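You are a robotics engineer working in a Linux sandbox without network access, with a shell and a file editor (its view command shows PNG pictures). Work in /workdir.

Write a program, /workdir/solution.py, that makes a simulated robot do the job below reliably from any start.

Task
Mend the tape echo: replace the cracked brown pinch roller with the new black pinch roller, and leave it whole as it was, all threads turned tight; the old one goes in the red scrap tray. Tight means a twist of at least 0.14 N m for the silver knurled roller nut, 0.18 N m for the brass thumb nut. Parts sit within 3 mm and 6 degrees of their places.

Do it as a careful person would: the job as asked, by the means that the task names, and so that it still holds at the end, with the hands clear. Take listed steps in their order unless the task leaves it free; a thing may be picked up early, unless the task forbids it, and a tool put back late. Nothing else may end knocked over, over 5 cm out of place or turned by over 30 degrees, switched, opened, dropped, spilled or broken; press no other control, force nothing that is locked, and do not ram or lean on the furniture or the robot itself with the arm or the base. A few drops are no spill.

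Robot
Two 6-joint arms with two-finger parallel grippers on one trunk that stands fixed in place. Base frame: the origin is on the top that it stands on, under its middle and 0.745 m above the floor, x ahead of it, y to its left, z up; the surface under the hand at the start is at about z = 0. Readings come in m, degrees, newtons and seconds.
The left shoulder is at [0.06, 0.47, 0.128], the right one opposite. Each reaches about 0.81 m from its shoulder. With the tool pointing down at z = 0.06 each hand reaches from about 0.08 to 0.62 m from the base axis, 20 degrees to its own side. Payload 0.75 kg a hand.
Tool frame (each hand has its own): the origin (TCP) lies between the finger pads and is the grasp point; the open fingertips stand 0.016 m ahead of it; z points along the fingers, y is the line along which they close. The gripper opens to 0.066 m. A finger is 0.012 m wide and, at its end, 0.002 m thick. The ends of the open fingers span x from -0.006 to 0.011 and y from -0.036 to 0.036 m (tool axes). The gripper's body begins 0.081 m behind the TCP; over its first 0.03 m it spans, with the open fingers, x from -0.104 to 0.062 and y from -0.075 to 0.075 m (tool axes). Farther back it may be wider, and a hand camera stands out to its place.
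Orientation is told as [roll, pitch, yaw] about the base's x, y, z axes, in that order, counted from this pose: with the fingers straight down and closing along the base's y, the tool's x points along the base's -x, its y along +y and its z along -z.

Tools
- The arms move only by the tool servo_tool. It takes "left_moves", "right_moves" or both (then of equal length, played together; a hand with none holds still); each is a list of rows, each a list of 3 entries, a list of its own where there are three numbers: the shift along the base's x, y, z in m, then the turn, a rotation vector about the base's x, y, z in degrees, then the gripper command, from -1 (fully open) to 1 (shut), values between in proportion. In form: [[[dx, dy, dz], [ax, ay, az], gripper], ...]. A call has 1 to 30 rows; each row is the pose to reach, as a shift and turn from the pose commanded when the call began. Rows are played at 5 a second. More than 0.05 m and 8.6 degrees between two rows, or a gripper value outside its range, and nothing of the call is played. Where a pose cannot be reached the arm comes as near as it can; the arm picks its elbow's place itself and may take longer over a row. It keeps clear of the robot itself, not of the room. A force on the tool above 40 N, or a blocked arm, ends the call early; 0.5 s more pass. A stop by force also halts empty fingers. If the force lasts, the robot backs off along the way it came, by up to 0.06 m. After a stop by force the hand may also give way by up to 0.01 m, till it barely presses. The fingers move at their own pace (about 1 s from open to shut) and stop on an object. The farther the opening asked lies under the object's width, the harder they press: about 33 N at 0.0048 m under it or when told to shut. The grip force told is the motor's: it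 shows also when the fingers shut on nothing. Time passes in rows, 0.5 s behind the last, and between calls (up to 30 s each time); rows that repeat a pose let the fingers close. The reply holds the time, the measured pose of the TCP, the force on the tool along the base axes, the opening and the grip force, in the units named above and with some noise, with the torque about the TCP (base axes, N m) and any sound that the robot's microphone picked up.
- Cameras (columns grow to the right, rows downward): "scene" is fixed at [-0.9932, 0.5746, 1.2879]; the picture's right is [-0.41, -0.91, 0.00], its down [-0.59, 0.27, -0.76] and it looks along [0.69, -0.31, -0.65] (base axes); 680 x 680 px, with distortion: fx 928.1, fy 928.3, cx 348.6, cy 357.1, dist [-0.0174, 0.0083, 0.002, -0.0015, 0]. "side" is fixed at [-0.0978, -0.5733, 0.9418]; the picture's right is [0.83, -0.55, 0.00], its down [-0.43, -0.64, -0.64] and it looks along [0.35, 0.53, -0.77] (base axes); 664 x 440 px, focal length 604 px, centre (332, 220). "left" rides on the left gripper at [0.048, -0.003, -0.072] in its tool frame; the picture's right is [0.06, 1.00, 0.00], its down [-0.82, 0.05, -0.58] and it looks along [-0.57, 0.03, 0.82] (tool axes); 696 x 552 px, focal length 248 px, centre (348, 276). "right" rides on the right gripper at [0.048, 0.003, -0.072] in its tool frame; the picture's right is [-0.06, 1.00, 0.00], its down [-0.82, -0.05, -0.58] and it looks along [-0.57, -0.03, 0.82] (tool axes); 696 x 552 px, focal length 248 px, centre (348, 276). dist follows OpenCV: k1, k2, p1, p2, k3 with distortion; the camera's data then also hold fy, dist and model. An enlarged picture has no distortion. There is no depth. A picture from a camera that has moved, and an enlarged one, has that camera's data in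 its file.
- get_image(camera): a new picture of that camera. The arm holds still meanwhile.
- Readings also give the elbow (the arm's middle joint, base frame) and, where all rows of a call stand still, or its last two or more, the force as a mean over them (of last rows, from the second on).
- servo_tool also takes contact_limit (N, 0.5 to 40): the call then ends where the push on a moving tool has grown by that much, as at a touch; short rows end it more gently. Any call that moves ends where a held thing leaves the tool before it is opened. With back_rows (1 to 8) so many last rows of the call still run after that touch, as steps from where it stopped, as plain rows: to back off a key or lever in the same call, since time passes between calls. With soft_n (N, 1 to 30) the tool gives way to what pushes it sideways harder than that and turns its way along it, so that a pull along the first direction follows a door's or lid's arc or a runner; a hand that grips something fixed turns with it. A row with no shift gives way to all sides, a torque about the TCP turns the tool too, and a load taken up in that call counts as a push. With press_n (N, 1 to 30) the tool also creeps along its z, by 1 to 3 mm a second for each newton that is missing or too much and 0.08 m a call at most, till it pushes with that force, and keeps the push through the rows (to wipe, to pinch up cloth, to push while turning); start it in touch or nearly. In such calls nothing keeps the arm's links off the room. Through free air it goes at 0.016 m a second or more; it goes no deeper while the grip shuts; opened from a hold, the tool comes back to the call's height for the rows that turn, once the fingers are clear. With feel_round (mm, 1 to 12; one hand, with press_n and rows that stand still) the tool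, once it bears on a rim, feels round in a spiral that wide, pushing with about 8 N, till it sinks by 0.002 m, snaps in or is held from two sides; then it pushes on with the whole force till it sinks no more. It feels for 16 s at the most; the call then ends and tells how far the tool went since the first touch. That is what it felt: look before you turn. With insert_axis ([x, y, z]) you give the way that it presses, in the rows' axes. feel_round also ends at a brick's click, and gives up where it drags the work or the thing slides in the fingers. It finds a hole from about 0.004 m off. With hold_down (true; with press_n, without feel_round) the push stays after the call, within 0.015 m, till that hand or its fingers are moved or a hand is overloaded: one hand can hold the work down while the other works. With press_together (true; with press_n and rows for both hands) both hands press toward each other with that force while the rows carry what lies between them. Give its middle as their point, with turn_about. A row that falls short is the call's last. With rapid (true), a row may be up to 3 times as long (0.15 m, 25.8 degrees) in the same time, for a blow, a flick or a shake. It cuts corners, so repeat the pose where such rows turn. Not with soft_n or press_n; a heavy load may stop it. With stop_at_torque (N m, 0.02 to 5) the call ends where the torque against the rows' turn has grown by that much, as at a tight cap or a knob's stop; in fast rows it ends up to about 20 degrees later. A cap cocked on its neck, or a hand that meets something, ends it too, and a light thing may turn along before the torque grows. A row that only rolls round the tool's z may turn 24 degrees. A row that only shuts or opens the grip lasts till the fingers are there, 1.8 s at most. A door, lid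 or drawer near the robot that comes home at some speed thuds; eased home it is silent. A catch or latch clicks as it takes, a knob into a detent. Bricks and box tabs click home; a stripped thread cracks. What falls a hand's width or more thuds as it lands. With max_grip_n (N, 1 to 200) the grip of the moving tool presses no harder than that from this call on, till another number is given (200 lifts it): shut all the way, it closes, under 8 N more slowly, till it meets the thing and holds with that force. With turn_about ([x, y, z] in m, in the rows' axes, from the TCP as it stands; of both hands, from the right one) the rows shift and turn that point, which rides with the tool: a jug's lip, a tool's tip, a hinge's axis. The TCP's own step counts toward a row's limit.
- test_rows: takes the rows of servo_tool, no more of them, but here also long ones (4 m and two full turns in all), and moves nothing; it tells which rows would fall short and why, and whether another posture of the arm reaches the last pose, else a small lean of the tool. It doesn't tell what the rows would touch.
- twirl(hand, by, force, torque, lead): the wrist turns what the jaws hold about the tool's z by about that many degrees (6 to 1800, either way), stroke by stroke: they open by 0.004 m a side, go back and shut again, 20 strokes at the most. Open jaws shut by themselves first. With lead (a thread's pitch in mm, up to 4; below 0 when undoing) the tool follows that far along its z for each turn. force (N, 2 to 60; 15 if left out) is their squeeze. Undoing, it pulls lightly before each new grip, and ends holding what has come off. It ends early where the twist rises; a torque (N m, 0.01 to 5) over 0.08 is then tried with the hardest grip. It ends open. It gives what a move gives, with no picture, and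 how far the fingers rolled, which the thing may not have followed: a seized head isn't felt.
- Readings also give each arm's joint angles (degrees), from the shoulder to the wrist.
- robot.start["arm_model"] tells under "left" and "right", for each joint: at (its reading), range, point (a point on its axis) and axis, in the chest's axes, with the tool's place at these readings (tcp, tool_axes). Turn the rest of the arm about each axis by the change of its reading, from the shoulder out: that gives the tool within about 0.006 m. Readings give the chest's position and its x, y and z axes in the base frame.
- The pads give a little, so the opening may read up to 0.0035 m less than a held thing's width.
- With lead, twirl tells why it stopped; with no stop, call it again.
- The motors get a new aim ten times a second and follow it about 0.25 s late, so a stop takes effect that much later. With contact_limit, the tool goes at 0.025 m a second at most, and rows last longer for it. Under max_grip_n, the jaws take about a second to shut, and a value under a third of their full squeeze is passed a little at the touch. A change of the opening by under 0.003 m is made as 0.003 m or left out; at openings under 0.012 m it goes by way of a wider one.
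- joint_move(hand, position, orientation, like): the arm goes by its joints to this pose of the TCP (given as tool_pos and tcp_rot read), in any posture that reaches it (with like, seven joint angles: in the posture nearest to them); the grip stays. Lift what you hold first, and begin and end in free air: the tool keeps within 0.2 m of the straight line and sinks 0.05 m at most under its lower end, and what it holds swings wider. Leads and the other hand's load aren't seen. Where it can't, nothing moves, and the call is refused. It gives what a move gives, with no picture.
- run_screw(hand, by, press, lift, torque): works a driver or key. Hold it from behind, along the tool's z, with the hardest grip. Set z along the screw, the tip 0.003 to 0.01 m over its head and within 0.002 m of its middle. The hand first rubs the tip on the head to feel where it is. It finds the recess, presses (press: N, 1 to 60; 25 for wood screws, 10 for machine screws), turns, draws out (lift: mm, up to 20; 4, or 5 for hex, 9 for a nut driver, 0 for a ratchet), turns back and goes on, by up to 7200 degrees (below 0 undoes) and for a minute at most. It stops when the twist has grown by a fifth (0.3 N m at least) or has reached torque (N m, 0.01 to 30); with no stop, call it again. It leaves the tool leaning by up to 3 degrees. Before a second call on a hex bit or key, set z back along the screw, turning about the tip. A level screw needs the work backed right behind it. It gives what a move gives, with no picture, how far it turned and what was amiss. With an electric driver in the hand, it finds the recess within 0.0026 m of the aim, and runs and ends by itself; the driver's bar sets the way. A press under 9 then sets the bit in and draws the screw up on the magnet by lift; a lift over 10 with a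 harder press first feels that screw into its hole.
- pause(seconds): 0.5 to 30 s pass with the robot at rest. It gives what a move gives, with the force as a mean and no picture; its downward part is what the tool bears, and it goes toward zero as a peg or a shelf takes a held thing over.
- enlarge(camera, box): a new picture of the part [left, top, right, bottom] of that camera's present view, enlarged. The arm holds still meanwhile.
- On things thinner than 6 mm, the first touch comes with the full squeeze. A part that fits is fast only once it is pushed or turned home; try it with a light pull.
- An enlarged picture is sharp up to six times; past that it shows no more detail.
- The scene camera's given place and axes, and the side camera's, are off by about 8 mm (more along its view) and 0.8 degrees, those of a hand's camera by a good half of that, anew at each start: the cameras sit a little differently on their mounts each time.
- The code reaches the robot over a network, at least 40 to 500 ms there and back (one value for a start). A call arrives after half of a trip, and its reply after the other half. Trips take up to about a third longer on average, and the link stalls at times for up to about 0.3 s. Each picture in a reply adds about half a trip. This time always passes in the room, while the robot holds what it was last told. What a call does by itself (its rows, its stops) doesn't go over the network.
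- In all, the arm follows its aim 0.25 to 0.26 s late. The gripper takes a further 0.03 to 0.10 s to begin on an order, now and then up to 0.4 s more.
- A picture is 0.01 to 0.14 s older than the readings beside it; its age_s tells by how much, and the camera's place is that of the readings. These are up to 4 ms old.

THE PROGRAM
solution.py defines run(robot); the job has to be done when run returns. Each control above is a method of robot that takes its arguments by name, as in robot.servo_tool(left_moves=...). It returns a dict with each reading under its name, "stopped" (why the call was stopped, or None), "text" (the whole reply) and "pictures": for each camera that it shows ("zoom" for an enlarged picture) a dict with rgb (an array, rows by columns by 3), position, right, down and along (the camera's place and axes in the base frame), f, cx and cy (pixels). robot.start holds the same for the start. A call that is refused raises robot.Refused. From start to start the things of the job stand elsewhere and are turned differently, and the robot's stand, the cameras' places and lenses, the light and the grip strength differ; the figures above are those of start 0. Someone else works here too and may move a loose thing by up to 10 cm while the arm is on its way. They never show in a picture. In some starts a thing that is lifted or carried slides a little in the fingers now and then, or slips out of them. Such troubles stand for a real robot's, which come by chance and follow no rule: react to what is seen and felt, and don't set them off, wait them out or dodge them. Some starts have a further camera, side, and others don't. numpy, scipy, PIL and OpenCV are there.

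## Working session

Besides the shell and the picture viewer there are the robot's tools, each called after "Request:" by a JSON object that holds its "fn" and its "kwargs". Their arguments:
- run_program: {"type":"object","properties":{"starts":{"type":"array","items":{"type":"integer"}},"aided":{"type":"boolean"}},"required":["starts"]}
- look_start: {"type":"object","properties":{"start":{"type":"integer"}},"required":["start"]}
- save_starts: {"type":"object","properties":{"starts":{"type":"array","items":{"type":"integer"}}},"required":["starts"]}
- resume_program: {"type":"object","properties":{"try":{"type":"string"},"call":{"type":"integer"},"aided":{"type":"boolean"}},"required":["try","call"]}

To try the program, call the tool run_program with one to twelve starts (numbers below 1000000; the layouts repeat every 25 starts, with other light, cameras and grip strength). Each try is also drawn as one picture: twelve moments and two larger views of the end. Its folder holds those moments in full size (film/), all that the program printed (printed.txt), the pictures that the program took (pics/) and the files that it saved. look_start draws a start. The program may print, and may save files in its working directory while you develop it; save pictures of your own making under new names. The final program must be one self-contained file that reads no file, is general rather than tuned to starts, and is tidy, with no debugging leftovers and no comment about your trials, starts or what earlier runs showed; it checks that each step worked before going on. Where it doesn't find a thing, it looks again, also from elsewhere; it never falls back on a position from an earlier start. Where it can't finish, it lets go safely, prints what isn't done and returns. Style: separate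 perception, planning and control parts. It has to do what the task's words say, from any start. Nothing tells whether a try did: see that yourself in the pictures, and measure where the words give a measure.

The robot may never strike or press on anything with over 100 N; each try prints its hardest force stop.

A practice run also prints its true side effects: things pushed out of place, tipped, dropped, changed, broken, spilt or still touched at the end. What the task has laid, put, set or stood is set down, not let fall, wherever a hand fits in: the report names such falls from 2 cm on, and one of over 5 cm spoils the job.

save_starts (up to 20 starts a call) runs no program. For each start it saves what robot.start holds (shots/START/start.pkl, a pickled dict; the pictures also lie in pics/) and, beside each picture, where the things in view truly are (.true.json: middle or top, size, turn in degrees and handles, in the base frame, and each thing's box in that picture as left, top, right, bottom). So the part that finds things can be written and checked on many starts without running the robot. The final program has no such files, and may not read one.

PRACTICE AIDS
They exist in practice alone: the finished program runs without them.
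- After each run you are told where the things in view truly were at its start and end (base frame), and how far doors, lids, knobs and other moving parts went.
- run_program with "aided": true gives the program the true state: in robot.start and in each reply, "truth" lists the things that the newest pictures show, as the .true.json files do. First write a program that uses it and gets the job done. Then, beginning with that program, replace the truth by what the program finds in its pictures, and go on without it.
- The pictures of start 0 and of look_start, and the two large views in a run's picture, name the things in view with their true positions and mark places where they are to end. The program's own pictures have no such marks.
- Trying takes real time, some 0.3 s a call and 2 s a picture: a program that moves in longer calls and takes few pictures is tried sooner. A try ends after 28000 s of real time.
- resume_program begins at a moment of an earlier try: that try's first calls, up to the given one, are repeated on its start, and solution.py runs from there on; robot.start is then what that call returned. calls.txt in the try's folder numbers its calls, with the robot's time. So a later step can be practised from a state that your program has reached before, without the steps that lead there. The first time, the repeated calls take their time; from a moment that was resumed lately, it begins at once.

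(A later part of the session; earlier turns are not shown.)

```bash
cd /workdir && cat src/h_job.py src/dev.py src/res.py src/x1.py src/x2.py
```

```text
# ======================================================================
# The job
# ======================================================================

ATTEMPTS = 7


class Repair:
    """The steps of the repair. One hand works at a time, and each step can be begun again after a setback."""

    def __init__(self, robot):
        self.setbacks = (Setback, robot.Refused)
        self.bench = Bench()
        self.right, self.left = Worker(robot, "right", self.bench), Worker(robot, "left", self.bench)
        self.busy = self.right

    def steps(self):
        bench = self.bench
        upper = [*bench.thumb_nuts, bench.lid, bench.cover, bench.roller_nut, bench.spacer]
        return ([("find the tape echo", self.find_deck), ("find the new roller", self.survey_right),
                 ("find the scrap tray", self.survey_left)]
                + [(f"take off the {part.name}", partial(self.set_aside, part)) for part in upper]
                + [("put the old roller in the scrap tray", self.scrap_old_roller)]
                + [(f"fit the {part.name}", partial(self.fit, part)) for part in [bench.new_roller] + upper[::-1]]
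                + [("take the hands away", self.finish)])

    def attempt(self, step):
        """Does a step, freeing the hand and beginning again after each setback."""
        for again in range(ATTEMPTS):
            try:
                if again:
                    self.busy.back_off()
                if self.busy.astray:
                    self.regain_deck()
                step()
                return True
            except self.setbacks as setback:
                print(f"Setback: {setback}")
        return False

    def give_up(self):
        """Lays down what is held and takes the hand away."""
        if self.busy.hand.load:
            self.attempt(self.busy.lay_aside)
        self.attempt(self.busy.rest)

    # ---- sharing the work between the hands

    def other(self, worker):
        return self.left if worker is self.right else self.right

    def fitter(self, part):
        """The hand that takes a part off its pins and puts it on: the right one, but for a nut far to the left."""
        left, right = (norm(part.home[:3, 3] - worker.hand.shoulder) for worker in (self.left, self.right))
        return self.left if part in self.bench.thumb_nuts and left < right - 0.03 else self.right

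    def turn_to(self, worker):
        if worker is not self.busy:
            self.busy.rest()
            self.busy = worker
        return worker

    def locate(self, part):
        """Searches for a part whose place is not known, with the busy hand and then with the other."""
        if part.pose is None and not self.busy.search(part):
            if self.busy.hand.load or not self.turn_to(self.other(self.busy)).search(part):
                raise Setback(f"the {part.name} is not in sight")

    def regain_deck(self):
        """Searches for the deck after it was not seen where it stood."""
        worker, idle, before = self.busy, self.other(self.busy).hand, self.busy.hand.frame
        worker.search_deck(worker.views_of((0, 0, DECK_TOP), 0.26))
        shift = at_height(levelled(worker.hand.frame @ inv(before)), 0)
        if norm(shift[:3, 3]) > 0.015 or abs(yaw_of(shift)) > 0.06:
            idle.frame = shift @ idle.frame
            self.bench.follow_deck(shift)

    def fetch(self, worker, part):
        """Gets a part into a worker's hand, by way of the other hand where that is needed."""
        helper = self.other(worker)
        if part not in (worker.hand.load, helper.hand.load):
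            self.locate(part)
            if part.on_pins:
                direct = worker is self.fitter(part)
            else:
                direct = worker.can_take(part) or not helper.can_take(part)
            self.turn_to(worker if direct else helper).take(part)
        if helper.hand.load is part:
            place = plan_handover(helper.hand, worker.hand, part, self.bench)
            if place is None:
                raise Setback(f"there is no place to hand over the {part.name}")
            helper.put(place)
            self.locate(part)
            self.turn_to(worker).take(part)

    def fetch_square(self, worker, part):
        """Fetches a part; a disc that sits askew in the fingers is laid down flat and taken again."""
        self.fetch(worker, part)
        if isinstance(part, Disc):
            worker.travel(raised(worker.hand.pose, 0.02))
            worker.observe()
            if not worker.holds_square:
                self.set_aside(part)
                self.fetch(worker, part)

    # ---- the steps

    def find_deck(self):
        right, left = self.right, self.left
        left.find_mount(left.resting_pose())
        right.find_mount(right.lookout(LOOKOUTS["right"][0]))
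        right.search_deck([right.lookout(place) for place in LOOKOUTS["right"]])
        right.calibrate([down_pose(place, right.hand.bearing(np.array(place)) - np.radians(roll))
                         for place, roll in GAUGING_VIEWS])

    def survey_right(self):
        right, roller = self.turn_to(self.right), self.bench.new_roller
        right.survey(roller, 3)
        if roller.pose is None and not right.search(roller):
            raise Setback("the new roller is not in sight")

    def survey_left(self):
        left = self.turn_to(self.left)
        left.hand.frame = self.right.hand.frame
        views = left.views_of((-0.02, 0.02, DECK_TOP), 0.26)
        left.search_deck(views)
        left.calibrate(views[1:])
        left.survey(self.bench.tray, 2)
        self.locate(self.bench.tray)

    def set_aside(self, part):
        self.fetch(self.fitter(part), part)
        self.busy.lay_aside()
        self.locate(part)

    def scrap_old_roller(self):
        left, roller, tray = self.left, self.bench.old_roller, self.bench.tray
        self.fetch(left, roller)
        if tray.pose is not None:
            left.travel(left.hand.eased(down_pose(tray.position + [0, 0, 0.13], left.hand.bearing(tray.position))))
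            left.see(tray)
        self.locate(tray)
        left.put(raised(tray.pose, tray.FLOOR))
        self.locate(roller)
        if not tray.holds(roller):
            raise Setback("the old roller is not in the tray")

    def fit(self, part):
        worker = self.fitter(part)
        if part is not self.busy.hand.load:
            self.locate(part)
        if not (isinstance(part, Nut) and part.on_thread):
            self.fetch_square(worker, part)
        self.turn_to(worker).install(part)

    def finish(self):
        self.busy.rest()


def run(robot):
    repair = Repair(robot)
    steps = repair.steps()
    for done, (_, step) in enumerate(steps):
        if not repair.attempt(step):
            repair.give_up()
            print("Not done: " + "; ".join(name for name, _ in steps[done:]))
            return
    print("Done: the tape echo has its new pinch roller, and the old one is in the scrap tray.")

import pickle as _pickle, functools as _ft, traceback as _tb
class Logged:
    def __init__(self, robot, n=0):
        self._r = robot; self.start = robot.start; self.Refused = robot.Refused
        self._f = open('log.pkl','wb'); self.n = n; self.truth = {}; self.depth=0
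        self._t = open('trace.txt','w'); self.clock = 0; self.npic=0
        self._dump('start', {}, robot.start)
        globals()['DEV'] = self
    def _dump(self, name, kw, r):
        rr = {k:v for k,v in r.items() if k!='pictures'}
        rr['pictures'] = {c:{a:b for a,b in p.items() if a!='rgb'} for c,p in r.get('pictures',{}).items()}
        _pickle.dump((self.n,name,kw,rr), self._f); self._f.flush()
        self.clock = r.get('clock', self.clock)
        self.truth = r.get('truth') or self.truth
    def note(self, *a):
        a=['['+' '.join('%.1f'%v for v in np.ravel(x))+']' if isinstance(x,(np.ndarray,list)) else ('%.3g'%x if isinstance(x,float) else x) for x in a]
        print(self.n,'%.0fs'%self.clock,' '*self.depth,*a,file=self._t,flush=True)
    def __getattr__(self, name):
        def call(**kw):
            self.n += 1
            r = getattr(self._r,name)(**kw)
            self._dump(name,kw,r)
            extra=[l for l in r['text'].split('\n') if l and not l.startswith(('left_','right_','clock','chest','left joints','right joints','taken')) and 'of its own' not in l and 'stops so far' not in l and not r.get('pictures')]
            if r['stopped'] or extra: self.note('<'+name+'>', 'STOP '+str(r['stopped']) if r['stopped'] else '', ' | '.join(x for x in extra if x!=r['stopped'] and str(r['stopped']) not in x)[:300])
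            return r
        return call
def mm(tw): return np.r_[tw[:3]*1000,np.degrees(tw[3:])]
def _pp(T): return 'None' if T is None else '(%.1f %.1f %.1f y%.0f l%.1f)'%(*(T[:3,3]*1000),np.degrees(yaw_of(T)),np.degrees(lean_of(T)))
def _hs(h): r=h.reply; d=h.side; return '%s %s F%s Mz%.2f w%.1f g%.0f'%(d[0],_pp(h.pose),np.round(r[d+'_ft_force']).astype(int).tolist(),r[d+'_moment'][2],1000*r[d+'_gripper_width'],r[d+'_grasp_force'])
def _wrap(owner,name,after=None,before=None):
    f=getattr(owner,name) if owner else globals()[name]
    @_ft.wraps(f)
    def g(*a,**k):
        if before: DEV.note('>'+name,before(*a,**k)); DEV.depth+=1
        n0=DEV.n
        try: r=f(*a,**k)
        finally:
            if before: DEV.depth-=1
        if after:
            t=after(r,DEV.n-n0,*a,**k)
            if t: DEV.note(name,*t)
        return r
    if owner: setattr(owner,name,g)
    else: globals()[name]=g
_wrap(None,'fit_in',lambda f,n,p,model,*a:(getattr(getattr(model,'__self__',0),'name','deck'),mm(f.state),'m%d s%.2f d%.1f'%(f.matched,f.share,f.doubt*1000)))
_wrap(Hand,'nudge',lambda r,n,h,g,*a,**k: VERBOSE and (mm(h.error(g)),_hs(h)))
_wrap(Hand,'settle',lambda r,n,h,g,*a,**k: n and (n,mm(h.error(g))))
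_wrap(Hand,'advance',lambda r,n,h,s,*a,**k:(n,'of %.1f left %.1f'%(norm(s)*1e3,r*1e3),_hs(h)))
_wrap(Hand,'roll',lambda r,n,h,*a,**k:('q6 %.1f lead %.1f'%(np.degrees(h.joints[5]),np.degrees(h.lead[5])),_hs(h)))
_wrap(Hand,'grip',lambda r,n,h,*a,**k:(_hs(h),))
_wrap(Worker,'travel',lambda r,n,w,g:(n,_pp(g),'miss %.1f'%(1e3*w.hand.miss(g))))
_wrap(Worker,'see_load',lambda r,n,w,p:('held',_pp(w.hand.held)))
_wrap(Worker,'_note',lambda r,n,w,p,T:(p.name,_pp(p.pose)))
_wrap(Worker,'calibrate',lambda r,n,w,v:(np.degrees(w.hand.offsets),mm(twist(w.hand.mount,w.hand.told_mount)),_pp(inv(w.hand.frame))))
_wrap(Worker,'find_mount',lambda r,n,w,v:(mm(twist(w.hand.mount,w.hand.told_mount)),))
_wrap(Worker,'comes_away',lambda r,n,w,*a:(r,_hs(w.hand)))
_wrap(Worker,'sight_pin',lambda r,n,w,p,*a:(_pp(p.home),))
_wrap(Hand,'press',lambda r,n,h,*a,**k:(_hs(h),))
_wrap(Worker,'stroke',lambda r,n,w,*a,**k:(r[0],r[1]))
_wrap(Worker,'line_up',lambda r,n,w,*a,**k:(n,'load',_pp(w.hand.pose@w.hand.held)))
_wrap(Worker,'lower_to',lambda r,n,w,h,*a,**k:('%.1f: load'%(h*1e3),_pp(w.hand.pose@w.hand.held)))
for _n in ('reach_for','search','unscrew','screw_down','tighten','start_thread'): _wrap(Worker,_n,None,lambda w,p,*a:p.name)
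_wrap(Worker,'slip_on',None,lambda w,h:'')
_wrap(Hand,'bear_down',lambda r,n,h,*a,**k:(_hs(h),))
for _n in ('put',): _wrap(Worker,_n,None,lambda w,p,*a:_pp(p))
class _P(_pickle.Pickler):
    def persistent_id(s,o):
        if isinstance(o,Logged): return 'robot'
        if o is DEV.Refused: return 'Setback'
        if isinstance(o,type) and globals().get(o.__name__) is o and o.__module__==__name__: return o.__name__
class _U(_pickle.Unpickler):
    def persistent_load(s,i): return DEV if i=='robot' else globals()[i]
def checkpoint(job,k):
    job.right.hand.grip((1-job.right.hand.command)/2*FULL_OPENING)
    _P(open('ck%d.pkl'%k,'wb')).dump((DEV.n,job)); DEV.note('CHECKPOINT',k)
def restore(robot,path):
    Logged(robot); n,job=_U(open(path,'rb')).load(); DEV.n=n
    for w in (job.right,job.left):
        h=w.hand
        if not hasattr(h.arm,'senses'):
            a=h.arm; s=a.senses=np.array([-1,1,1,-1,1,-1]) if h.side=='left' else np.ones(6)
            a.axes=a.axes*s[:,None]; a.rest=a.rest*s; a.limits=np.sort(a.limits*s[:,None],1); h.offsets=h.offsets*s; h.friction.state[:,0]*=s
        h._take(robot.start)
    for a,b in zip(job.bench.parts,Bench().parts): a.__class__=b.__class__; a.__dict__.update({k:v for k,v in b.__dict__.items() if k not in ('pose','last_pose','home')})
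    job.setbacks=(Setback,robot.Refused); job.busy=getattr(job,'busy',job.right)
    return job
RESUME=None
VERBOSE=True
LAST=None
ATTEMPTS=5

import builtins as _b
def print(*a,**k):
    if k.get('file'): return _b.print(*a,**k)
    DEV.note('PRINT',*a)
    if DEV.nprint<14: _b.print(DEV.n,*[str(x)[:110] for x in a])
    DEV.nprint+=1
def run(robot):
    first=0; last=LAST
    if RESUME and robot.start['clock']>0: 
        at=RESUME[min(RESUME,key=lambda c:abs(c-robot.start['clock']))]
        job=restore(robot,'/workdir/runs/%s/ck%d.pkl'%at[:2]); first=at[1]; last=at[2]
    else: job=Repair(Logged(robot))
    DEV.nprint=0
    for k,(name,step) in list(enumerate(job.steps()))[first:last]:
        DEV.note('=====',k,name)
        try: ok=job.attempt(step)
        except Exception as e:
            DEV.note(_tb.format_exc()); print('crashed',name,repr(e)[:200]); return
        if not ok:
            print('NOT DONE',name); job.give_up(); return
        checkpoint(job,k+1)
    print('done')
def run(robot):
    hand=Hand(robot,'right'); hand.anchor(); hand.move(down_pose((.3,-.45,.25),0)); hand.grip(.044)
    rng=np.random.default_rng(1); out=[]
    sol=robot_solids(np.eye(4))
    while len(out)<420:
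        d=rng.uniform(.10,.17); b=rng.uniform(-.3,.9); lean=rng.uniform(0,.85); la=b+rng.normal()*.8
        tool=down_pose((.06+d*np.cos(b),-.47+d*np.sin(b),rng.uniform(.015,.06)),rng.uniform(-np.pi,np.pi))
        tool=twisted(tool,np.r_[0,0,0,-lean*np.sin(la),lean*np.cos(la),0])
        c=clearance(carry(tool,gripper_points(.044))[None],sol)[0]
        if not -.035<c<.012 or not hand.reaches(tool) or abs(hand.roll_at(tool))>2.8: continue
        over=pose((.06+.25*np.cos(b),-.47+.25*np.sin(b),.15),tool[:3,:3])
        rows=[[s[:3].tolist(),np.degrees(s[3:]).tolist(),hand.command] for s in (twist(over,hand.aim),twist(tool,hand.aim))]
        r=robot.test_rows(right_moves=rows)
        out.append((tool,c,r['text']))
    import pickle; pickle.dump(out,open('tests.pkl','wb'))
```

```bash
cd /workdir && cat src/a_head.py src/b_edges.py src/d_find.py
```

```text
"""Mend the tape echo: swap its pinch roller and close it up again."""
from copy import copy
from functools import partial

import cv2
import numpy as np
from scipy.optimize import least_squares
from scipy.spatial.transform import Rotation

# ======================================================================
# Geometry
# ======================================================================

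FINGERS_DOWN = np.diag([-1.0, 1.0, -1.0])


def pose(position=(0, 0, 0), rotation=None):
    matrix = np.eye(4)
    matrix[:3, 3] = position
    if rotation is not None:
        matrix[:3, :3] = rotation
    return matrix


def turn(rotvec):
    return Rotation.from_rotvec(rotvec).as_matrix()


def rotvec(matrix):
    return Rotation.from_matrix(matrix[:3, :3]).as_rotvec()


def flat_pose(position, yaw):
    return pose(position, turn([0, 0, yaw]))


def down_pose(position, yaw, pitch=0.0):
    """A tool pose with the fingers down; a pitch swings them back under the camera."""
    return pose(position, turn([0, 0, yaw]) @ turn([0, pitch, 0]) @ FINGERS_DOWN)


def yaw_of(matrix):
    return np.arctan2(-matrix[0, 1], matrix[1, 1])


def levelled(matrix):
    return flat_pose(matrix[:3, 3], yaw_of(matrix))


def lean_of(matrix):
    """The angle between a pose's z axis and the vertical line."""
    return np.arccos(min(1.0, abs(matrix[2, 2])))


def inv(matrix):
    return np.linalg.inv(matrix)


def carry(matrix, points):
    return np.asarray(points, float) @ matrix[:3, :3].T + matrix[:3, 3]


def twist(goal, now):
    """The shift and the rotation vector that take one pose to another."""
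    return np.r_[goal[:3, 3] - now[:3, 3], rotvec(goal[:3, :3] @ now[:3, :3].T)]


def twisted(matrix, step):
    return pose(matrix[:3, 3] + step[:3], turn(step[3:]) @ matrix[:3, :3])


def raised(matrix, height):
    return pose(matrix[:3, 3] + [0, 0, height], matrix[:3, :3])


def backed(tool, distance):
    """A tool pose drawn back along the fingers."""
    return tool @ pose((0, 0, -distance))


def at_height(matrix, height):
    return raised(matrix, height - matrix[2, 3])


def grid(xs, ys, step, z=0.0):
    x, y = np.meshgrid(*[np.arange(low, high + step / 2, step) for low, high in (xs, ys)], indexing="ij")
    return np.stack([x.ravel(), y.ravel(), np.full(x.size, z)], 1)


def norm(vector):
    return float(np.linalg.norm(vector))


def wrap(angle):
    return (angle + np.pi) % (2 * np.pi) - np.pi


# ======================================================================
# Perception: fitting edge models to pictures
# ======================================================================

def line(start, end, step=0.004, trim=0.003):
    """Samples along a straight edge, as rows of point and tangent."""
    start, end = np.array(start, float), np.array(end, float)
    length = norm(end - start)
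    tangent = (end - start) / length
    along = np.linspace(trim, length - trim, max(2, int(length / step)))
    return np.hstack([start + along[:, None] * tangent, np.tile(tangent, (len(along), 1))])


def outline(x0, x1, y0, y1, z, step=0.004, trim=0.003):
    corners = [(x0, y0, z), (x1, y0, z), (x1, y1, z), (x0, y1, z)]
    return np.vstack([line(corners[i - 1], corners[i], step, trim) for i in range(4)])


def ring(centre, radius, count=32):
    angle = np.arange(count) * 2 * np.pi / count
    radial = np.stack([np.cos(angle), np.sin(angle), 0 * angle], 1)
    return np.hstack([centre + radius * radial, np.cross([0, 0, 1.0], radial)])


class Picture:
    """A picture, its camera, and a mask of the pixels that show the room."""

    def __init__(self, data):
        self.rgb = np.asarray(data["rgb"])
        self.image = cv2.GaussianBlur(self.rgb.astype(np.float32), (0, 0), 0.7)
        self.f = float(data["f"])
        self.centre = np.array([data["cx"], data["cy"]]) - 0.5
        u, _, v = np.linalg.svd(np.array([data["right"], data["down"], data["along"]]).T)
        self.told = pose(data["position"], u @ v)
        self.camera = self.told
        self.clear = np.zeros(self.rgb.shape[:2], np.uint8)
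        self.clear[4:-4, 4:-4] = 1

    def pixels(self, seen):
        """Pixels of points given in the camera's frame."""
        return seen[..., :2] / np.maximum(seen[..., 2:], 1e-3) * self.f + self.centre

    def project(self, points):
        return self.pixels(carry(inv(self.camera), points))

    def shows(self, pixels, mask=None):
        mask = self.clear if mask is None else mask
        index = np.round(pixels).astype(int)
        return mask[index[..., 1].clip(0, mask.shape[0] - 1), index[..., 0].clip(0, mask.shape[1] - 1)] > 0

    def colour_at(self, points):
        pixels = self.project(points)
        colours = self.sample(self.image, pixels[None])[0]
        return np.median(colours[self.shows(pixels)] if self.shows(pixels).any() else colours, 0)

    def cover(self, points, margin=4):
        """Masks the convex hull of some points."""
        hull = cv2.convexHull(self.project(points).clip(-20000, 20000).astype(np.int32))
        cv2.fillConvexPoly(self.clear, hull, 0)
        cv2.polylines(self.clear, [hull], True, 0, 2 * margin)

    def sample(self, image, pixels):
        pixels = pixels.astype(np.float32)
        return cv2.remap(image, pixels[..., 0], pixels[..., 1], cv2.INTER_LINEAR)

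    def edge_field(self, blur):
        """Edge strength by direction (doubled angle), evened out between strong and faint edges."""
        image = cv2.GaussianBlur(self.image, (0, 0), 0.7)
        gx, gy = cv2.Sobel(image, -1, 1, 0) / 8, cv2.Sobel(image, -1, 0, 1) / 8
        xx, xy, yy = (gx * gx).sum(2), (gx * gy).sum(2), (gy * gy).sum(2)
        weight = self.clear / (xx + yy + 9)
        return cv2.GaussianBlur(np.dstack([(xx - yy) * weight, 2 * xy * weight]), (0, 0), blur) * blur

    def edges_near(self, pixels, normals, reach):
        """The offset along each normal to the best edge within reach, and that edge's contrast."""
        steps = np.arange(-reach - 1, reach + 1.01, 0.5)
        sideways = normals[:, ::-1] * [-1, 1]
        profile = sum(self.sample(self.image, (pixels + k * sideways)[:, None] + steps[:, None] * normals[:, None])
                      for k in (-1.2, 0, 1.2)) / 3
        slope = np.linalg.norm(profile[:, 2:] - profile[:, :-2], axis=2)
        before, here, after, steps = slope[:, :-2], slope[:, 1:-1], slope[:, 2:], steps[2:-2]
        merit = ((here > before) & (here >= after)) * np.sqrt(here) * np.exp(-0.5 * (steps / reach) ** 2)
        best = (np.arange(len(pixels)), merit.argmax(1))
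        bend = np.minimum(before[best] - 2 * here[best] + after[best], -1e-6)
        fraction = np.clip(0.5 * (before[best] - after[best]) / bend, -1, 1)
        return steps[best[1]] + 0.5 * fraction, np.where(merit[best] > 0, here[best], 0)


class Fit:
    """Fits a model's pose in the camera's frame to the edges of a picture.

    model(eye) gives the edge samples that can be seen from a point of the model's frame.
    spread is the uncertainty of the guess: shifts along and turns about the model's axes,
    the turns taken about the pivot.
    """

    def __init__(self, picture, model, guess, spread, pivot=(0, 0, 0)):
        self.picture, self.model, self.guess = picture, model, guess
        self.spread, self.pivot = np.array(spread, float), np.array(pivot, float)
        self.state = np.zeros(6)
        self.matched, self.share, self.covariance = 0, 0.0, np.diag(self.spread ** 2)

    @property
    def pose(self):
        rotation = turn(self.state[3:])
        return self.guess @ pose(self.pivot + self.state[:3] - rotation @ self.pivot, rotation)

    @property
    def place(self):
        """The model's pose in the frame in which the camera is given."""
        return self.picture.camera @ self.pose

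    def _pixels(self, points, states):
        rotations = Rotation.from_rotvec(states[:, 3:]).as_matrix()
        moved = (points - self.pivot) @ rotations.transpose(0, 2, 1) + self.pivot + states[:, None, :3]
        return self.picture.pixels(carry(self.guess, moved))

    def _samples(self):
        placed = self.pose
        edges = self.model(inv(placed)[:3, 3])
        seen = carry(placed, edges[:, :3])
        pixels = self.picture.pixels(seen)
        tangents = self.picture.pixels(carry(placed, edges[:, :3] + 1e-4 * edges[:, 3:])) - pixels
        tangents /= np.linalg.norm(tangents, axis=1)[:, None] + 1e-12
        keep = (seen[:, 2] > 0.02) & self.picture.shows(pixels)
        return edges[keep, :3], pixels[keep], tangents[keep, ::-1] * [1, -1]

    def search(self, blurs=(4, 4, 3, 3, 2, 2, 1.4, 1.4, 1, 1), crowd=600):
        """Looks for the best pose all over the spread, by evolving a crowd of poses."""
        points, _, normals = self._samples()
        if len(points) < 8:
            return self
        facing = np.stack([normals[:, 0] ** 2 - normals[:, 1] ** 2, 2 * normals[:, 0] * normals[:, 1]], 1)
        random = np.random.default_rng(0)
        states = random.normal(size=(4 * crowd, 6)) * self.spread
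        fields = {blur: self.picture.edge_field(blur) for blur in set(blurs)}
        for blur in blurs:
            merit = (self.picture.sample(fields[blur], self._pixels(points, states)) * facing).sum(2)
            merit = merit.clip(0).mean(1) - 0.003 * ((states / self.spread) ** 2).sum(1)
            best = states[np.argsort(-merit)[:crowd // 8]]
            a, b, c = best[random.integers(len(best), size=(3, crowd))]
            states = np.vstack([best, a + 0.5 * (b - c) + 0.02 * self.spread * random.normal(size=(crowd, 6))])
        self.state = best[0]
        return self

    def refine(self, reaches=(4, 3, 2)):
        """Snaps the model onto the nearest edges and counts the samples that found one."""
        prior = np.diag(self.spread ** -2.0)
        for reach in reaches:
            points, pixels, normals = self._samples()
            expected = len(points)
            if expected < 8:
                self.matched, self.share = 0, 0.0
                return self
            offsets, contrast = self.picture.edges_near(pixels, normals, reach)
            keep = contrast > 2.5
            points, normals, found = points[keep], normals[keep], (pixels + offsets[:, None] * normals)[keep]
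            for step in range(6):
                probes = self.state + np.vstack([np.zeros(6), 1e-6 * np.eye(6)])
                misses = ((self._pixels(points, probes) - found) * normals).sum(2)
                miss, slope = misses[0], (misses[1:] - misses[0]).T / 1e-6
                weight = (1 + (miss / max(0.7, 0.6 * reach * 0.7 ** step)) ** 2) ** -2 * 2
                information = slope.T @ (slope * weight[:, None]) + prior
                self.state = self.state - np.linalg.solve(information, slope.T @ (weight * miss) + prior @ self.state)
        self.matched = int((abs(miss) < 1.0).sum())
        self.share = self.matched / expected
        self.covariance = inv(information)
        return self

    @property
    def doubt(self):
        """How uncertain the pivot's place is after the fit."""
        return float(np.sqrt(np.trace(self.covariance[:3, :3])))


# ======================================================================
# Perception: finding things
# ======================================================================

COARSE = (10, 8, 8, 6, 6, 4, 4, 3, 3, 2, 2, 1.4, 1)
FINE = (3, 3, 2, 2, 1.4, 1)


def sweep(picture, model, rests, places, blur, count, is_round=False):
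    """Tries a model in every way of lying at every place, and gives the likeliest poses.

    A round thing has edges in all directions, so edges that all run one way count against it.
    """
    eye = picture.camera[:3, 3]
    steep = np.linalg.norm((eye - places)[:, :2], axis=1) < 1.1 * (eye - places)[:, 2]
    places = places[steep & (abs(picture.project(places) - picture.centre) < picture.centre).all(1)]
    field = picture.edge_field(blur)
    merits = np.zeros((len(rests), len(places)))
    tiles = np.floor(places[:, :2] / 0.08) @ [1, 100]
    for tile in np.unique(tiles):
        some = places[tiles == tile]
        for k, rest in enumerate(rests):
            edges = model(carry(inv(rest), eye - some.mean(0)))[::3]
            pixels = picture.project(some[:, None] + carry(rest, edges[:, :3]))
            along = picture.project(some[:, None] + carry(rest, edges[:, :3] + 0.001 * edges[:, 3:])) - pixels
            along = along @ [1, 1j]
            across = -(along / (abs(along) + 1e-9)) ** 2
            agreement = (picture.sample(field, pixels) @ [1, -1j] * across).real.clip(0)
            merits[k, tiles == tile] = agreement.mean(1) - is_round * abs((agreement * across).mean(1))
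    merit, found = merits.max(0), []
    while len(found) < count and (merit > 0).any():
        k = merit.argmax()
        found.append(pose(places[k]) @ rests[merits[:, k].argmax()])
        merit[np.linalg.norm(places - places[k], axis=1) < 0.022] = 0
    return found


def fit_in(picture, model, guess, spread, pivot, blurs):
    """Fits a model near a guessed pose."""
    return Fit(picture, model, inv(picture.camera) @ guess, spread, pivot).search(blurs).refine()


def find_deck(picture, bench, places):
    """Searches a whole picture for the deck."""
    rests = [flat_pose((0, 0, -DECK_TOP), yaw) for yaw in np.radians(np.arange(-180, 180, 10))]
    fits = [fit_in(picture, bench.deck_model, guess, [0.01, 0.01, 0.008, 0.05, 0.05, 0.08], (0, 0, 0.1), COARSE)
            for guess in sweep(picture, bench.deck_model, rests, places + [0, 0, DECK_TOP], 5, 6)]
    fits = [fit for fit in fits if fit.share > 0.82 and fit.matched > 170]
    return max(fits, key=lambda fit: fit.matched * fit.share ** 2, default=None)


def fit_part(picture, part, guess, shift, height, lean, blurs=FINE, share=0.6):
    """Fits a part near a guessed pose, and gives None unless most of its edges are there."""
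    spin = 1e-4 if isinstance(part, Disc) else max(lean, 10 * shift)
    fit = fit_in(picture, part.model, guess, [shift, shift, height, lean, lean, spin], (0, 0, part.height), blurs)
    found = fit.share > share and fit.matched > 30 and abs(fit.state[2]) < 0.003 + 4 * height
    return fit if found and part.has_colour(picture.colour_at(carry(fit.place, part.face[:, :3] * 0.7))) else None


def find_pin(picture, part):
    """Where the tip of a part's pin is seen, or None."""
    guess = at_height(part.home, part.pin_top)
    fit = fit_in(picture, pin_edges, guess, [0.0012, 0.0012] + [1e-4] * 4, (0, 0, 0), (1.4, 1.4, 1, 1, 0.7, 0.7))
    return fit.place[:3, 3] if fit.matched >= 17 and norm(fit.state[:2]) < 0.004 else None


def likely_poses(picture, part, bench, around, reach):
    """Where in a picture a part might lie, within reach of a point."""
    step = 0.004 if isinstance(part, Disc) else 0.008
    places = around * [1, 1, 0] + grid((-reach, reach), (-reach, reach), step)
    places[:, 2] = np.maximum(bench.support(places, part), 0.004)
    for other in bench.solids(part):
        if other.radius > 0.01:
            places = places[(other.gaps(places)[0] > 0.008) | (places[:, 2] > other.top)]
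    blur = np.clip(0.4 * step * picture.f / (picture.camera[2, 3] - 0.03), 1.2, 5)
    return sweep(picture, part.model, part.rests(), places, blur, 4, isinstance(part, Disc))


class TableMap:
    """How far each place on the table lies from anything that is not bare table."""

    CELL, REACH = 0.004, 0.8

    def __init__(self):
        side = round(2 * self.REACH / self.CELL) + 1
        self.pose, self.room = np.eye(4), np.zeros((side, side))

    def add(self, picture):
        span = (-self.REACH, self.REACH)
        bare = self._bare(picture, carry(self.pose, grid(span, span, self.CELL))).reshape(self.room.shape)
        self.room = cv2.distanceTransform((bare | (self.room > 0)).astype(np.uint8), cv2.DIST_L2, 5) * self.CELL

    @staticmethod
    def _bare(picture, places):
        """Bare table is the widest warm and bright patch that has no edges but those of its grain."""
        shade = cv2.GaussianBlur(np.log(picture.image + 20), (0, 0), 1.0)
        slope = np.sqrt((cv2.Sobel(shade, -1, 1, 0) ** 2 + cv2.Sobel(shade, -1, 0, 1) ** 2).mean(2)) / 8
        red, green, blue = picture.image.transpose(2, 0, 1)
        warm = (red > 0.35 * np.percentile(red[picture.clear > 0], 85)) & (red > 0.9 * green) & (red > 1.1 * blue)
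        smooth = cv2.erode(((slope < 0.016) & warm) * picture.clear, np.ones((3, 3)))
        labels, stats = cv2.connectedComponentsWithStats(smooth, connectivity=4)[1:3]
        areas = np.r_[0, stats[1:, cv2.CC_STAT_AREA]]
        patch = (areas[labels] > max(0.4 * areas.max(), 1)).astype(np.uint8)
        patch = cv2.morphologyEx(patch, cv2.MORPH_CLOSE, np.ones((13, 13))) * (slope < 0.04) * picture.clear
        sight = places - picture.camera[:3, 3]
        steep = np.linalg.norm(sight[:, :2], axis=1) < -1.5 * sight[:, 2]
        return steep & picture.shows(picture.project(places), patch)

    def room_at(self, points):
        cells = (carry(inv(self.pose), points)[..., :2] + self.REACH) / self.CELL
        index = np.round(cells).astype(int).clip(0, len(self.room) - 1)
        return self.room[index[..., 0], index[..., 1]]
```

```bash
cd /workdir && cat src/c_models.py src/e_plan.py
```

```text
# ======================================================================
# Perception: the shapes of the gripper, the deck and the parts
#
# Poses are given in the deck's frame, which lies on the table under the
# middle of the lid, with x pointing away from the knobs.
# ======================================================================

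FINGERTIP = 0.016
FULL_OPENING = 0.066
DECK = (-0.109, 0.061, -0.135, 0.135)
DECK_TOP = 0.070
STUDS, STUD_TOP = ((0.0, 0.076), (0.0, -0.076)), 0.1375
SPINDLE, SPINDLE_TOP = (0.0, -0.024), 0.107
CLIPS, CLIP_TOP = ((0.0, 0.046), (0.0, -0.046)), 0.077
KNOBS = ((-0.082, -0.005), (-0.082, 0.045), (-0.082, 0.095))


def finger_edges(eye):
    """The silhouette of the open fingers as their hand's camera sees it, in the tool's frame."""
    one = np.vstack([line((0.0091, 0.00015, 0.0159), (-0.0007, 0.00015, 0.0159), 0.0011, 0.002),
                     line((-0.0007, 0.00015, 0.0159), (-0.0136, 0.0037, -0.020), 0.0018, 0.002),
                     line((0.0091, 0.0024, 0.0159), (0.0148, 0.0141, -0.012), 0.0015, 0.002)])
    one[:, 1] += FULL_OPENING / 2
    return np.vstack([one, one * [1, -1, 1, 1, -1, 1]])


def pin_edges(eye):
    """The flat tip of a stud or of the spindle."""
    return ring((0, 0, 0), 0.002, 20)


BLADE_TIP = np.array([(0.0091, 0, 0.016), (0.0091, 0.0024, 0.016), (-0.0007, 0, 0.016), (-0.0007, 0.0024, 0.016)])
BLADE_ROOT = np.array([(0.0195, 0.001, -0.035), (0.0195, 0.024, -0.035),
                       (-0.0215, 0.0045, -0.042), (-0.0215, 0.03, -0.042)])


def finger_hulls(opening):
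    """Convex bodies in the tool's frame that hide what the fingers and their carriages hide."""
    carriage = np.array([(x, y, z) for x, z in ((0.022, -0.036), (0.024, -0.056), (-0.06, -0.05), (-0.06, -0.075))
                         for y in (0.002, 0.12)])
    return [(body + [0, opening / 2, 0]) * [1, side, 1]
            for body in (np.vstack([BLADE_TIP, BLADE_ROOT]), carriage) for side in (1, -1)]


def gripper_points(opening):
    """Points on those sides of the gripper that could meet something, in the tool's frame."""
    finger = np.vstack([np.linspace(BLADE_TIP, BLADE_ROOT, 12).reshape(-1, 3),
                        grid((-0.025, 0.022), (0.005, 0.04), 0.012, -0.045)]) + [0, opening / 2, 0]
    return np.vstack([finger, finger * [1, -1, 1], grid((0.04, 0.068), (-0.024, 0.024), 0.012, -0.058),
                      outline(-0.104, 0.062, -0.075, 0.075, -0.081, 0.02, 0)[:, :3]])


class Solid:
    """An upright prism with rounded corners that stands on the origin of its pose."""

    def __init__(self, place, half, height, radius=0.0):
        self.pose, self.half, self.height, self.radius = place, np.array(half, float), height, radius

    @property
    def position(self):
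        return self.pose[:3, 3]

    @property
    def extent(self):
        return self.half + self.radius

    @property
    def top(self):
        return carry(self.pose, self.hull())[:, 2].max()

    def hull(self):
        """Points around its foot and its top, in its own frame."""
        rim = outline(-self.half[0], self.half[0], -self.half[1], self.half[1], 0, 0.008, 0)[:, :3] \
            if self.half.any() else ring((0, 0, 0), self.radius, 16)[:, :3]
        return np.vstack([rim, rim + [0, 0, self.height]])

    def gaps(self, points):
        """How far points lie beside it, and how far above or below it."""
        local = carry(inv(self.pose), points)
        return (np.linalg.norm(np.maximum(abs(local[..., :2]) - self.half, 0), axis=-1) - self.radius,
                abs(local[..., 2] - self.height / 2) - self.height / 2)

    def hides(self, points, eye):
        """Which points have it between them and the eye."""
        points, eye = carry(inv(self.pose), points), carry(inv(self.pose), eye)
        ray = np.where(abs(eye - points) < 1e-9, 1e-9, eye - points)
        a = (np.r_[0.0005 - self.extent, 0] - points) / ray
        b = (np.r_[self.extent, self.height] - 0.0005 - points) / ray
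        enter, leave = np.minimum(a, b).max(1), np.maximum(a, b).min(1)
        return (enter < leave) & (leave > 0.004) & (enter < 1)


def column(place, radius, height):
    return Solid(pose((*place, 0)), (0, 0), height, radius)


def block(place, half, height, radius=0.0):
    return Solid(pose((*place, 0)), half, height, radius)


def clearance(points, solids):
    """For each set of points, its least distance from the solids."""
    return np.min([np.maximum(*solid.gaps(points)) for solid in solids], axis=(0, -1))


def rectangle(half_x, half_y, z, step=0.004):
    return outline(-half_x, half_x, -half_y, half_y, z, step)


# The mast and the arms' bases in the base frame, with the room that the robot keeps around them.
ROBOT_BODY = ([column((0, 0), 0.06, 0.11), column((0, 0), 0.047, 0.7)]
              + [block((0.06, y), (0.054, 0.039), 0.078, 0.056) for y in (-0.47, 0.47)]
              + [column((0.06, y), 0.05, 0.3) for y in (-0.47, 0.47)])

DECK_BODY = block((np.mean(DECK[:2]), 0), (np.ptp(DECK[:2]) / 2, DECK[3]), DECK_TOP)
DECK_FITTINGS = ([column(stud, 0.003, STUD_TOP) for stud in STUDS] + [column(knob, 0.012, 0.088) for knob in KNOBS]
                 + [column(SPINDLE, 0.003, SPINDLE_TOP), block((0, 0.018), (0.005, 0.025), 0.091)]
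                 + [block(clip, (0.021, 0.002), CLIP_TOP) for clip in CLIPS])
DECK_RIM = outline(*DECK, DECK_TOP - 0.003)
DECK_PLATE = np.vstack([rectangle(0.0524, 0.0954, DECK_TOP), rectangle(0.0272, 0.053, DECK_TOP)])
DECK_WELL = rectangle(0.0242, 0.0502, DECK_TOP)


class Part(Solid):
    """A thing to be found. Its pose is where it was last seen, home is where it belongs.

    Its mouth is the point at which its pins enter it, and pin_top is how high those stand.
    """

    SQUEEZE = 32

    def __init__(self, name, home, pin_top, half, height, radius=0.0):
        super().__init__(None if home is None else pose(home), half, height, radius)
        self.name, self.home, self.pin_top = name, self.pose, pin_top
        self.mouth = np.zeros(3)
        self.last_pose = None

    def forget(self):
        """It is no longer where it was seen."""
        if self.pose is not None:
            self.last_pose, self.pose = self.pose, None

    @property
    def on_pins(self):
        return self.home is not None and self.pose is not None and norm((self.pose - self.home)[:2, 3]) < 0.003

    @property
    def at_home(self):
        return self.on_pins and abs(self.pose - self.home)[2, 3] < 0.003 and lean_of(self.pose) < np.radians(3)

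    @property
    def perch(self):
        """Its height when it rests on the tips of its pins."""
        return self.pin_top - self.mouth[2]

    def solids(self):
        return [self]

    def has_colour(self, colour):
        return True


class Disc(Part):
    """A nut, the spacer or a roller. Its frame lies in the middle of its lower face."""

    BORE, SQUEEZE = 0.00325, 25

    def __init__(self, name, home, pin_top, radius, height, hub=None, bevel=0.0):
        super().__init__(name, home, pin_top, (0, 0), height, radius)
        self.width, self.grip_depth = 2 * radius - 0.0017, height - 0.002
        self.face = np.vstack([ring((0, 0, height - bevel), radius, 48)]
                              + [ring((0, 0, height), r, 20) for r in (self.BORE, hub) if r])
        self.foot = ring((0, 0, bevel), radius, 48)

    def model(self, eye):
        sight = eye - self.foot[:, :3]
        facing = (self.foot[:, :2] / self.radius * sight[:, :2]).sum(1) > 0.15 * np.linalg.norm(sight, axis=1)
        return np.vstack([self.face, self.foot[facing]])

    def rests(self):
        """The ways it may lie: flat, or leaning on something."""
        return [np.eye(4)] + [pose((0, 0, 0.003), turn([0.55 * np.cos(a), 0.55 * np.sin(a), 0]))
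                              for a in np.radians(np.arange(0, 360, 45))]


class Nut(Disc):
    """A disc with a thread. tight is the twist that it needs."""

    PITCH, TURNS, SQUEEZE = 0.001, 6.4, 32

    def __init__(self, name, home, pin_top, radius, tight):
        super().__init__(name, home, pin_top, radius, 0.011)
        self.tight = tight

    @property
    def on_thread(self):
        return self.on_pins and self.position[2] < self.perch - 0.003

    @property
    def turns(self):
        """How many turns it is from its seat."""
        return (self.pose - self.home)[2, 3] / self.PITCH

    def undone_by(self, turns):
        """Its pose on the thread so many turns from its seat."""
        return raised(self.home, self.PITCH * np.clip(turns, 0, self.TURNS))


class Box(Part):
    """A part with square corners. Its frame lies in the middle of its lower side."""

    def __init__(self, name, home, pin_top, half, height):
        super().__init__(name, home, pin_top, half, height)
        self.width, self.grip_depth = 2 * half[0] - 0.001, 0.02
        self.face = rectangle(*half, height)
        self.foot = rectangle(*half, 0)
        self.outward = np.cross(self.foot[:, 3:], [0, 0, 1.0])

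    def model(self, eye):
        sight = eye - self.foot[:, :3]
        facing = (self.outward * sight).sum(1) > 0.08 * np.linalg.norm(sight, axis=1)
        return np.vstack([self.face, self.foot[facing]])

    def rests(self):
        return [flat_pose((0, 0, 0), yaw) for yaw in np.radians(np.arange(-90, 90, 10))]


class Lid(Box):
    """A box with a handle on top and two holes for the studs."""

    HANDLE, HANDLE_HEIGHT = (0.0065, 0.028), 0.022

    def __init__(self, name, home, pin_top, half, height):
        super().__init__(name, home, pin_top, half, height)
        self.width, self.grip_depth = 2 * self.HANDLE[1], 0.02
        self.mouth = np.array([0, 0, height - 0.005])
        self.face = np.vstack([self.face] + [ring((*stud, height), 0.004, 10) for stud in STUDS])
        self.handle = Solid(pose((0, 0, height)), self.HANDLE, self.HANDLE_HEIGHT)

    def model(self, eye):
        edges = super().model(eye)
        return edges[~self.handle.hides(edges[:, :3], eye)]

    def solids(self):
        return [self, Solid(self.pose @ self.handle.pose, self.HANDLE, self.HANDLE_HEIGHT)]


class Tray(Box):
    """A red box that is open at the top. The inner edge of its rim is the one that shows best."""

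    FLOOR, WALL = 0.004, 0.0025

    def __init__(self, name, half, height):
        super().__init__(name, None, None, half, height)
        self.face = rectangle(*(self.half - self.WALL), height)

    def solids(self):
        x, y = self.half - 0.002
        walls = [((side * x, 0), (0.002, y)) for side in (1, -1)] + [((0, side * y), (x, 0.002)) for side in (1, -1)]
        return [Solid(self.pose @ pose((*place, 0)), half, self.height) for place, half in walls]

    def holds(self, part):
        return self.gaps(part.position)[0] <= 0 and part.position[2] < self.height

    def has_colour(self, colour):
        red, green, blue = colour
        return red > 1.3 * green and red - green > 2.5 * (green - blue)


class Bench:
    """The deck and the parts, as they were last seen."""

    def __init__(self):
        self.thumb_nuts = [Nut(f"{side} brass thumb nut", (*stud, 0.125), STUD_TOP, 0.01385, tight=0.18)
                           for side, stud in zip(("left", "right"), STUDS)]
        self.lid = Lid("lid", (0, 0, DECK_TOP), STUD_TOP, (0.05, 0.0932), 0.055)
        self.cover = Box("head cover", (0, 0, DECK_TOP), CLIP_TOP, (0.024, 0.05), 0.046)
        self.roller_nut = Nut("silver roller nut", (*SPINDLE, 0.098), SPINDLE_TOP, 0.0123, tight=0.14)
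        self.spacer = Disc("spacer", (*SPINDLE, 0.088), SPINDLE_TOP, 0.0109, 0.010)
        self.old_roller, self.new_roller = [
            Disc(f"{age} roller", (*SPINDLE, 0.074), SPINDLE_TOP, 0.016, 0.014, hub=0.0075, bevel=0.0013)
            for age in ("old", "new")]
        self.new_roller.pose = None
        self.tray = Tray("scrap tray", (0.05, 0.06), 0.03)
        self.parts = [*self.thumb_nuts, self.lid, self.cover, self.roller_nut, self.spacer,
                      self.old_roller, self.new_roller, self.tray]
        self.table = TableMap()

    def solids(self, without=None):
        standing = [part for part in self.parts if part.pose is not None and part is not without]
        return [DECK_BODY] + DECK_FITTINGS + [solid for part in standing for solid in part.solids()]

    def supposing(self, part, place):
        """The bench as it would be with a part laid at a place."""
        bench, laid = copy(self), copy(part)
        laid.pose = place
        bench.parts = [laid if other is part else other for other in self.parts]
        return bench

    def follow_deck(self, shift):
        """Carries what lies on the table over into the frame of a deck that has been moved."""
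        for thing in self.parts + [self.table]:
            if thing.pose is not None and thing.pose[2, 3] < DECK_TOP / 2:
                thing.pose = shift @ thing.pose

    def support(self, places, without=None):
        """The height of the broad surface under each place."""
        height = np.zeros(len(places))
        for solid in self.solids(without):
            if solid.extent.min() > 0.02:
                height = np.where(solid.gaps(places)[0] <= 0, np.maximum(height, solid.top), height)
        return height

    def deck_model(self, eye):
        """The edges of the deck, and of what is fastened on it, that an eye can see."""
        if self.lid.at_home:
            top = rectangle(*self.lid.half, self.lid.height)
            edges = [DECK_RIM, np.hstack([carry(at_height(levelled(self.lid.pose), DECK_TOP), top[:, :3]), top[:, 3:]])]
        elif self.cover.at_home:
            edges = [DECK_RIM, DECK_PLATE, rectangle(*self.cover.half, DECK_TOP + self.cover.height)]
        else:
            edges = [DECK_RIM, DECK_PLATE, DECK_WELL]
        edges = np.vstack(edges)
        for part in self.parts:
            if part.pose is not None:
                for solid in part.solids():
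                    edges = edges[~solid.hides(edges[:, :3], eye)]
        return edges

# ======================================================================
# Planning: grips, places and ways that are clear and within reach
# ======================================================================

SPARE = 0.014              # how much wider than a part the fingers open
GRIP_HEIGHT = 0.018        # the TCP above a disc's lower face
LID_PITCH = np.radians(14)  # lets the camera see the deck's front edge past the held lid

# Places on the deck's top where a disc can wait: clear of the lid, and under it.
OUTER_SLOTS = ((-0.085, -0.060), (-0.085, -0.110))
INNER_SLOTS = ((-0.043, 0.028), (0.040, 0.028), (-0.043, -0.075), (0.040, -0.075), (-0.043, 0.075),
               (0.040, 0.075), (-0.030, 0.113), (0.030, 0.113), (0.030, -0.113))


def grips(part):
    """The ways to hold a part: tool poses in its frame, each with its cost."""
    if isinstance(part, Lid):
        middle = (0, 0, part.height + 0.012)
        return [(down_pose(middle, yaw, pitch) @ pose((-0.003, 0, -0.008)), cost)
                for yaw, pitch, cost in ((0, LID_PITCH, 0), (0, 0, 3), (0, -0.4, 4), (np.pi, -LID_PITCH, 5))]
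    if isinstance(part, Box):
        return [(down_pose((0, 0, part.height - 0.004), yaw, pitch), 6 * abs(pitch))
                for yaw in (np.pi / 2, -np.pi / 2) for pitch in (0, 0.3, -0.3)]
    ways = []
    for pitch in np.radians(np.arange(-48, 49, 12)):
        tool = down_pose((0, 0, part.height / 2), 0, pitch) @ pose((-0.004 * (pitch != 0), 0, 0))
        lowest = carry(tool, BLADE_TIP)[:, 2].min()
        tool = backed(tool, (GRIP_HEIGHT - FINGERTIP - lowest) / np.cos(pitch))
        ways += [(flat_pose((0, 0, 0), yaw) @ tool, 1.5 * (pitch != 0) + abs(pitch))
                 for yaw in np.radians(np.arange(0, 360, 10))]
    return ways


def best_tool(hand, options, part, place, bench, roll=0.0):
    """Of tool poses with costs at a part's place, the cheapest that is clear and within reach, with its cost."""
    tools = np.array([tool for tool, _ in options])
    opening = min(part.width + SPARE, FULL_OPENING)
    points = gripper_points(opening) @ tools[:, :3, :3].transpose(0, 2, 1) + tools[:, None, :3, 3]
    solids = [solid for solid in bench.solids(part) if solid.gaps(tools[0, :3, 3])[0] < 0.2] or [DECK_BODY]
    beside = np.linalg.norm(points - tools[:, None, :3, 3], axis=2) < 0.05
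    floor = np.where(beside, carry(place, part.hull())[:, 2].min() + 0.0005, 0.012)
    free = (clearance(points, solids) > 0.0005) & (points[..., 2] > floor).all(1)
    crowding = np.clip(1 - clearance(points + [0, 0, 0.006], solids) / 0.0075, 0, 1)
    costs = [cost + 1.5 * lean_of(tool) + 3 * crowded + 0.2 * abs(hand.roll_at(tool) - roll)
             for (tool, cost), crowded in zip(options, crowding)]
    for k in np.argsort(costs):
        tool = tools[k]
        if free[k] and tool[2, 2] < -np.cos(np.radians(50)):
            approach = np.vstack([points[k] - back * tool[:3, 2] for back in (0.015, 0.03, 0.05)])
            if clearance(approach, solids) > 0 and all(hand.reaches(raised(tool, up), opening) for up in (0, 0.02)):
                return tool, costs[k]
    return None


def plan_grip(hand, part, place, bench, shunned=(), roll=0.0):
    """How to take a part at a pose, away from the tool poses at which that has failed."""
    options = [(place @ grip, cost) for grip, cost in grips(part)]
    for failed in shunned:
        options = [(tool, cost + 2 * (tool[:3, 1] @ failed[:3, 1]) ** 8) for tool, cost in options]
    return best_tool(hand, options, part, place, bench, roll)


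def plan_put(hand, place, bench, roll=0.0):
    """How to hold the load so that it is just above a pose; a disc may lie turned any way."""
    yaws = np.radians(np.arange(0, 360, 15)) if isinstance(hand.load, Disc) else [0]
    options = [(place @ flat_pose((0, 0, 0.003), yaw) @ inv(hand.held), 0) for yaw in yaws]
    return best_tool(hand, options, hand.load, place, bench, roll)


def free_slots(part, bench):
    """The places on the deck where a disc can wait without being in the way."""
    needs_lid_on = part in bench.thumb_nuts or bench.lid.at_home
    places = [pose((*slot, DECK_TOP)) for slot in OUTER_SLOTS + (() if needs_lid_on else INNER_SLOTS)]
    others = [other for other in bench.parts if other is not part and other.pose is not None]
    return [place for place in places
            if all(other.gaps(place[:3, 3])[0] > part.radius + 0.012 or other.top < DECK_TOP for other in others)]


def table_spots(hand, part, bench):
    """Poses on the bare table that have room for a part, the handiest first."""
    places = hand.shoulder * [1, 1, 0] + grid((-0.52, 0.52), (-0.52, 0.52), 0.012)
    distance = np.linalg.norm((places - hand.shoulder)[:, :2], axis=1)
    places = places[(distance > 0.2) & (distance < 0.5) & (bench.table.room_at(places) > part.extent.min())]
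    others = [other for other in bench.parts if other is not part and other.pose is not None]
    inside = grid(*np.outer(part.extent, (-1, 1)), 0.012)
    spots = []
    for yaw in np.radians([0, 20, -20, 45, -45, 70, -70]) if isinstance(part, Box) else [0]:
        points = places[:, None] + carry(flat_pose((0, 0, 0), yaw), inside)
        room = bench.table.room_at(points).min(1)
        for other in others + [DECK_BODY]:
            wanted = 0.045 if other is bench.new_roller else 0.015
            room = np.minimum(room, other.gaps(points)[0].min(1) - wanted)
        cost = np.linalg.norm(places, axis=1) + 0.03 * abs(yaw) + 12 * np.clip(0.035 - room, 0, 1)
        spots += [(cost[k], flat_pose(places[k], yaw)) for k in np.flatnonzero(room > 0.008)]
    return [spot for _, spot in sorted(spots, key=lambda spot: spot[0])[:300:5]]


def hinders(hand, part, place, bench):
    """Whether a part laid at a place would make the new roller harder to take."""
    roller = bench.new_roller
    if part is roller or roller.pose is None or roller.on_pins:
        return False
    before, after = [plan_grip(hand, roller, roller.pose, state) for state in (bench, bench.supposing(part, place))]
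    return bool(before) and (not after or after[1] > before[1] + 0.3)


def plan_rest(hand, part, bench):
    """Where to lay the load aside so that the same hand can take it again."""
    slots = free_slots(part, bench) if isinstance(part, Disc) else []
    slots.sort(key=lambda place: norm(place[:3, 3] - hand.position) + 0.1 * (tuple(place[:2, 3]) in OUTER_SLOTS))
    for places in (lambda: slots, lambda: table_spots(hand, part, bench)):
        for place in places():
            if plan_put(hand, place, bench):
                again = plan_grip(hand, part, place, bench)
                if again and again[1] < 2.2 and not hinders(hand, part, place, bench):
                    return place
    return None


def plan_handover(giver, taker, part, bench):
    """The place on the deck where one hand best leaves its load for the other."""
    offers = []
    for place in free_slots(part, bench):
        put = plan_put(giver, place, bench)
        grip = put and plan_grip(taker, part, place, bench)
        if grip:
            offers.append((put[1] + grip[1] + 3 * norm(place[:3, 3] - taker.shoulder), place))
    return min(offers, key=lambda offer: offer[0])[1] if offers else None


def plan_view(hand, target, height, side):
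    """A pose from which the camera, so high above a point, sees it clear of the fingers; or None.

    side is the angle by which the hand is turned out of the arm's plane.
    """
    bearing = hand.bearing(target)
    upright = down_pose((0, 0, 0), bearing + side)[:3, :3]
    clear = upright @ [-0.15, 0, 1]
    for short in sorted(np.arange(-0.2, 0.3, 0.02), key=abs):
        sight = np.array([short * np.cos(bearing), short * np.sin(bearing), -height])
        rotation = Rotation.align_vectors([sight], [clear])[0].as_matrix() @ upright
        view = pose(target - sight - rotation @ hand.mount[:3, 3], rotation)
        if hand.reaches(view):
            return view
    return None


def passing_height(hand, goal, bench):
    """How high the TCP has to be for the gripper and its load to pass over everything on the way."""
    points = gripper_points(hand.span)
    if hand.load:
        points = np.vstack([points, carry(hand.held, hand.load.hull()), hand.held[:3, 3]])
    start = hand.pose
    leg = twist(goal, start)
    rolled = hand.roll_at(goal) - hand.joints[5]
    if abs(rolled) > np.pi:
        spins = [-rolled * share for share in np.linspace(0, 1, 40)]
        tools = [twisted(start, np.r_[leg[:3] * k / 39, 0, 0, spin]) for k, spin in enumerate(spins)]
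    else:
        tools = [twisted(start, leg * share) for share in np.linspace(0, 1, 12 + int(norm(leg[:2]) / 0.01))]
    swept = np.vstack([carry(at_height(tool, 0), points) for tool in tools])
    floor = np.full(len(swept), 0.035 if norm(leg[:2]) > 0.04 else -0.01)
    for solid in bench.solids():
        near = solid.gaps(swept * [1, 1, 0] + [0, 0, solid.position[2]])[0] < 0.012
        floor[near] = np.maximum(floor[near], solid.top)
    return (floor - swept[:, 2]).max() + 0.009
```

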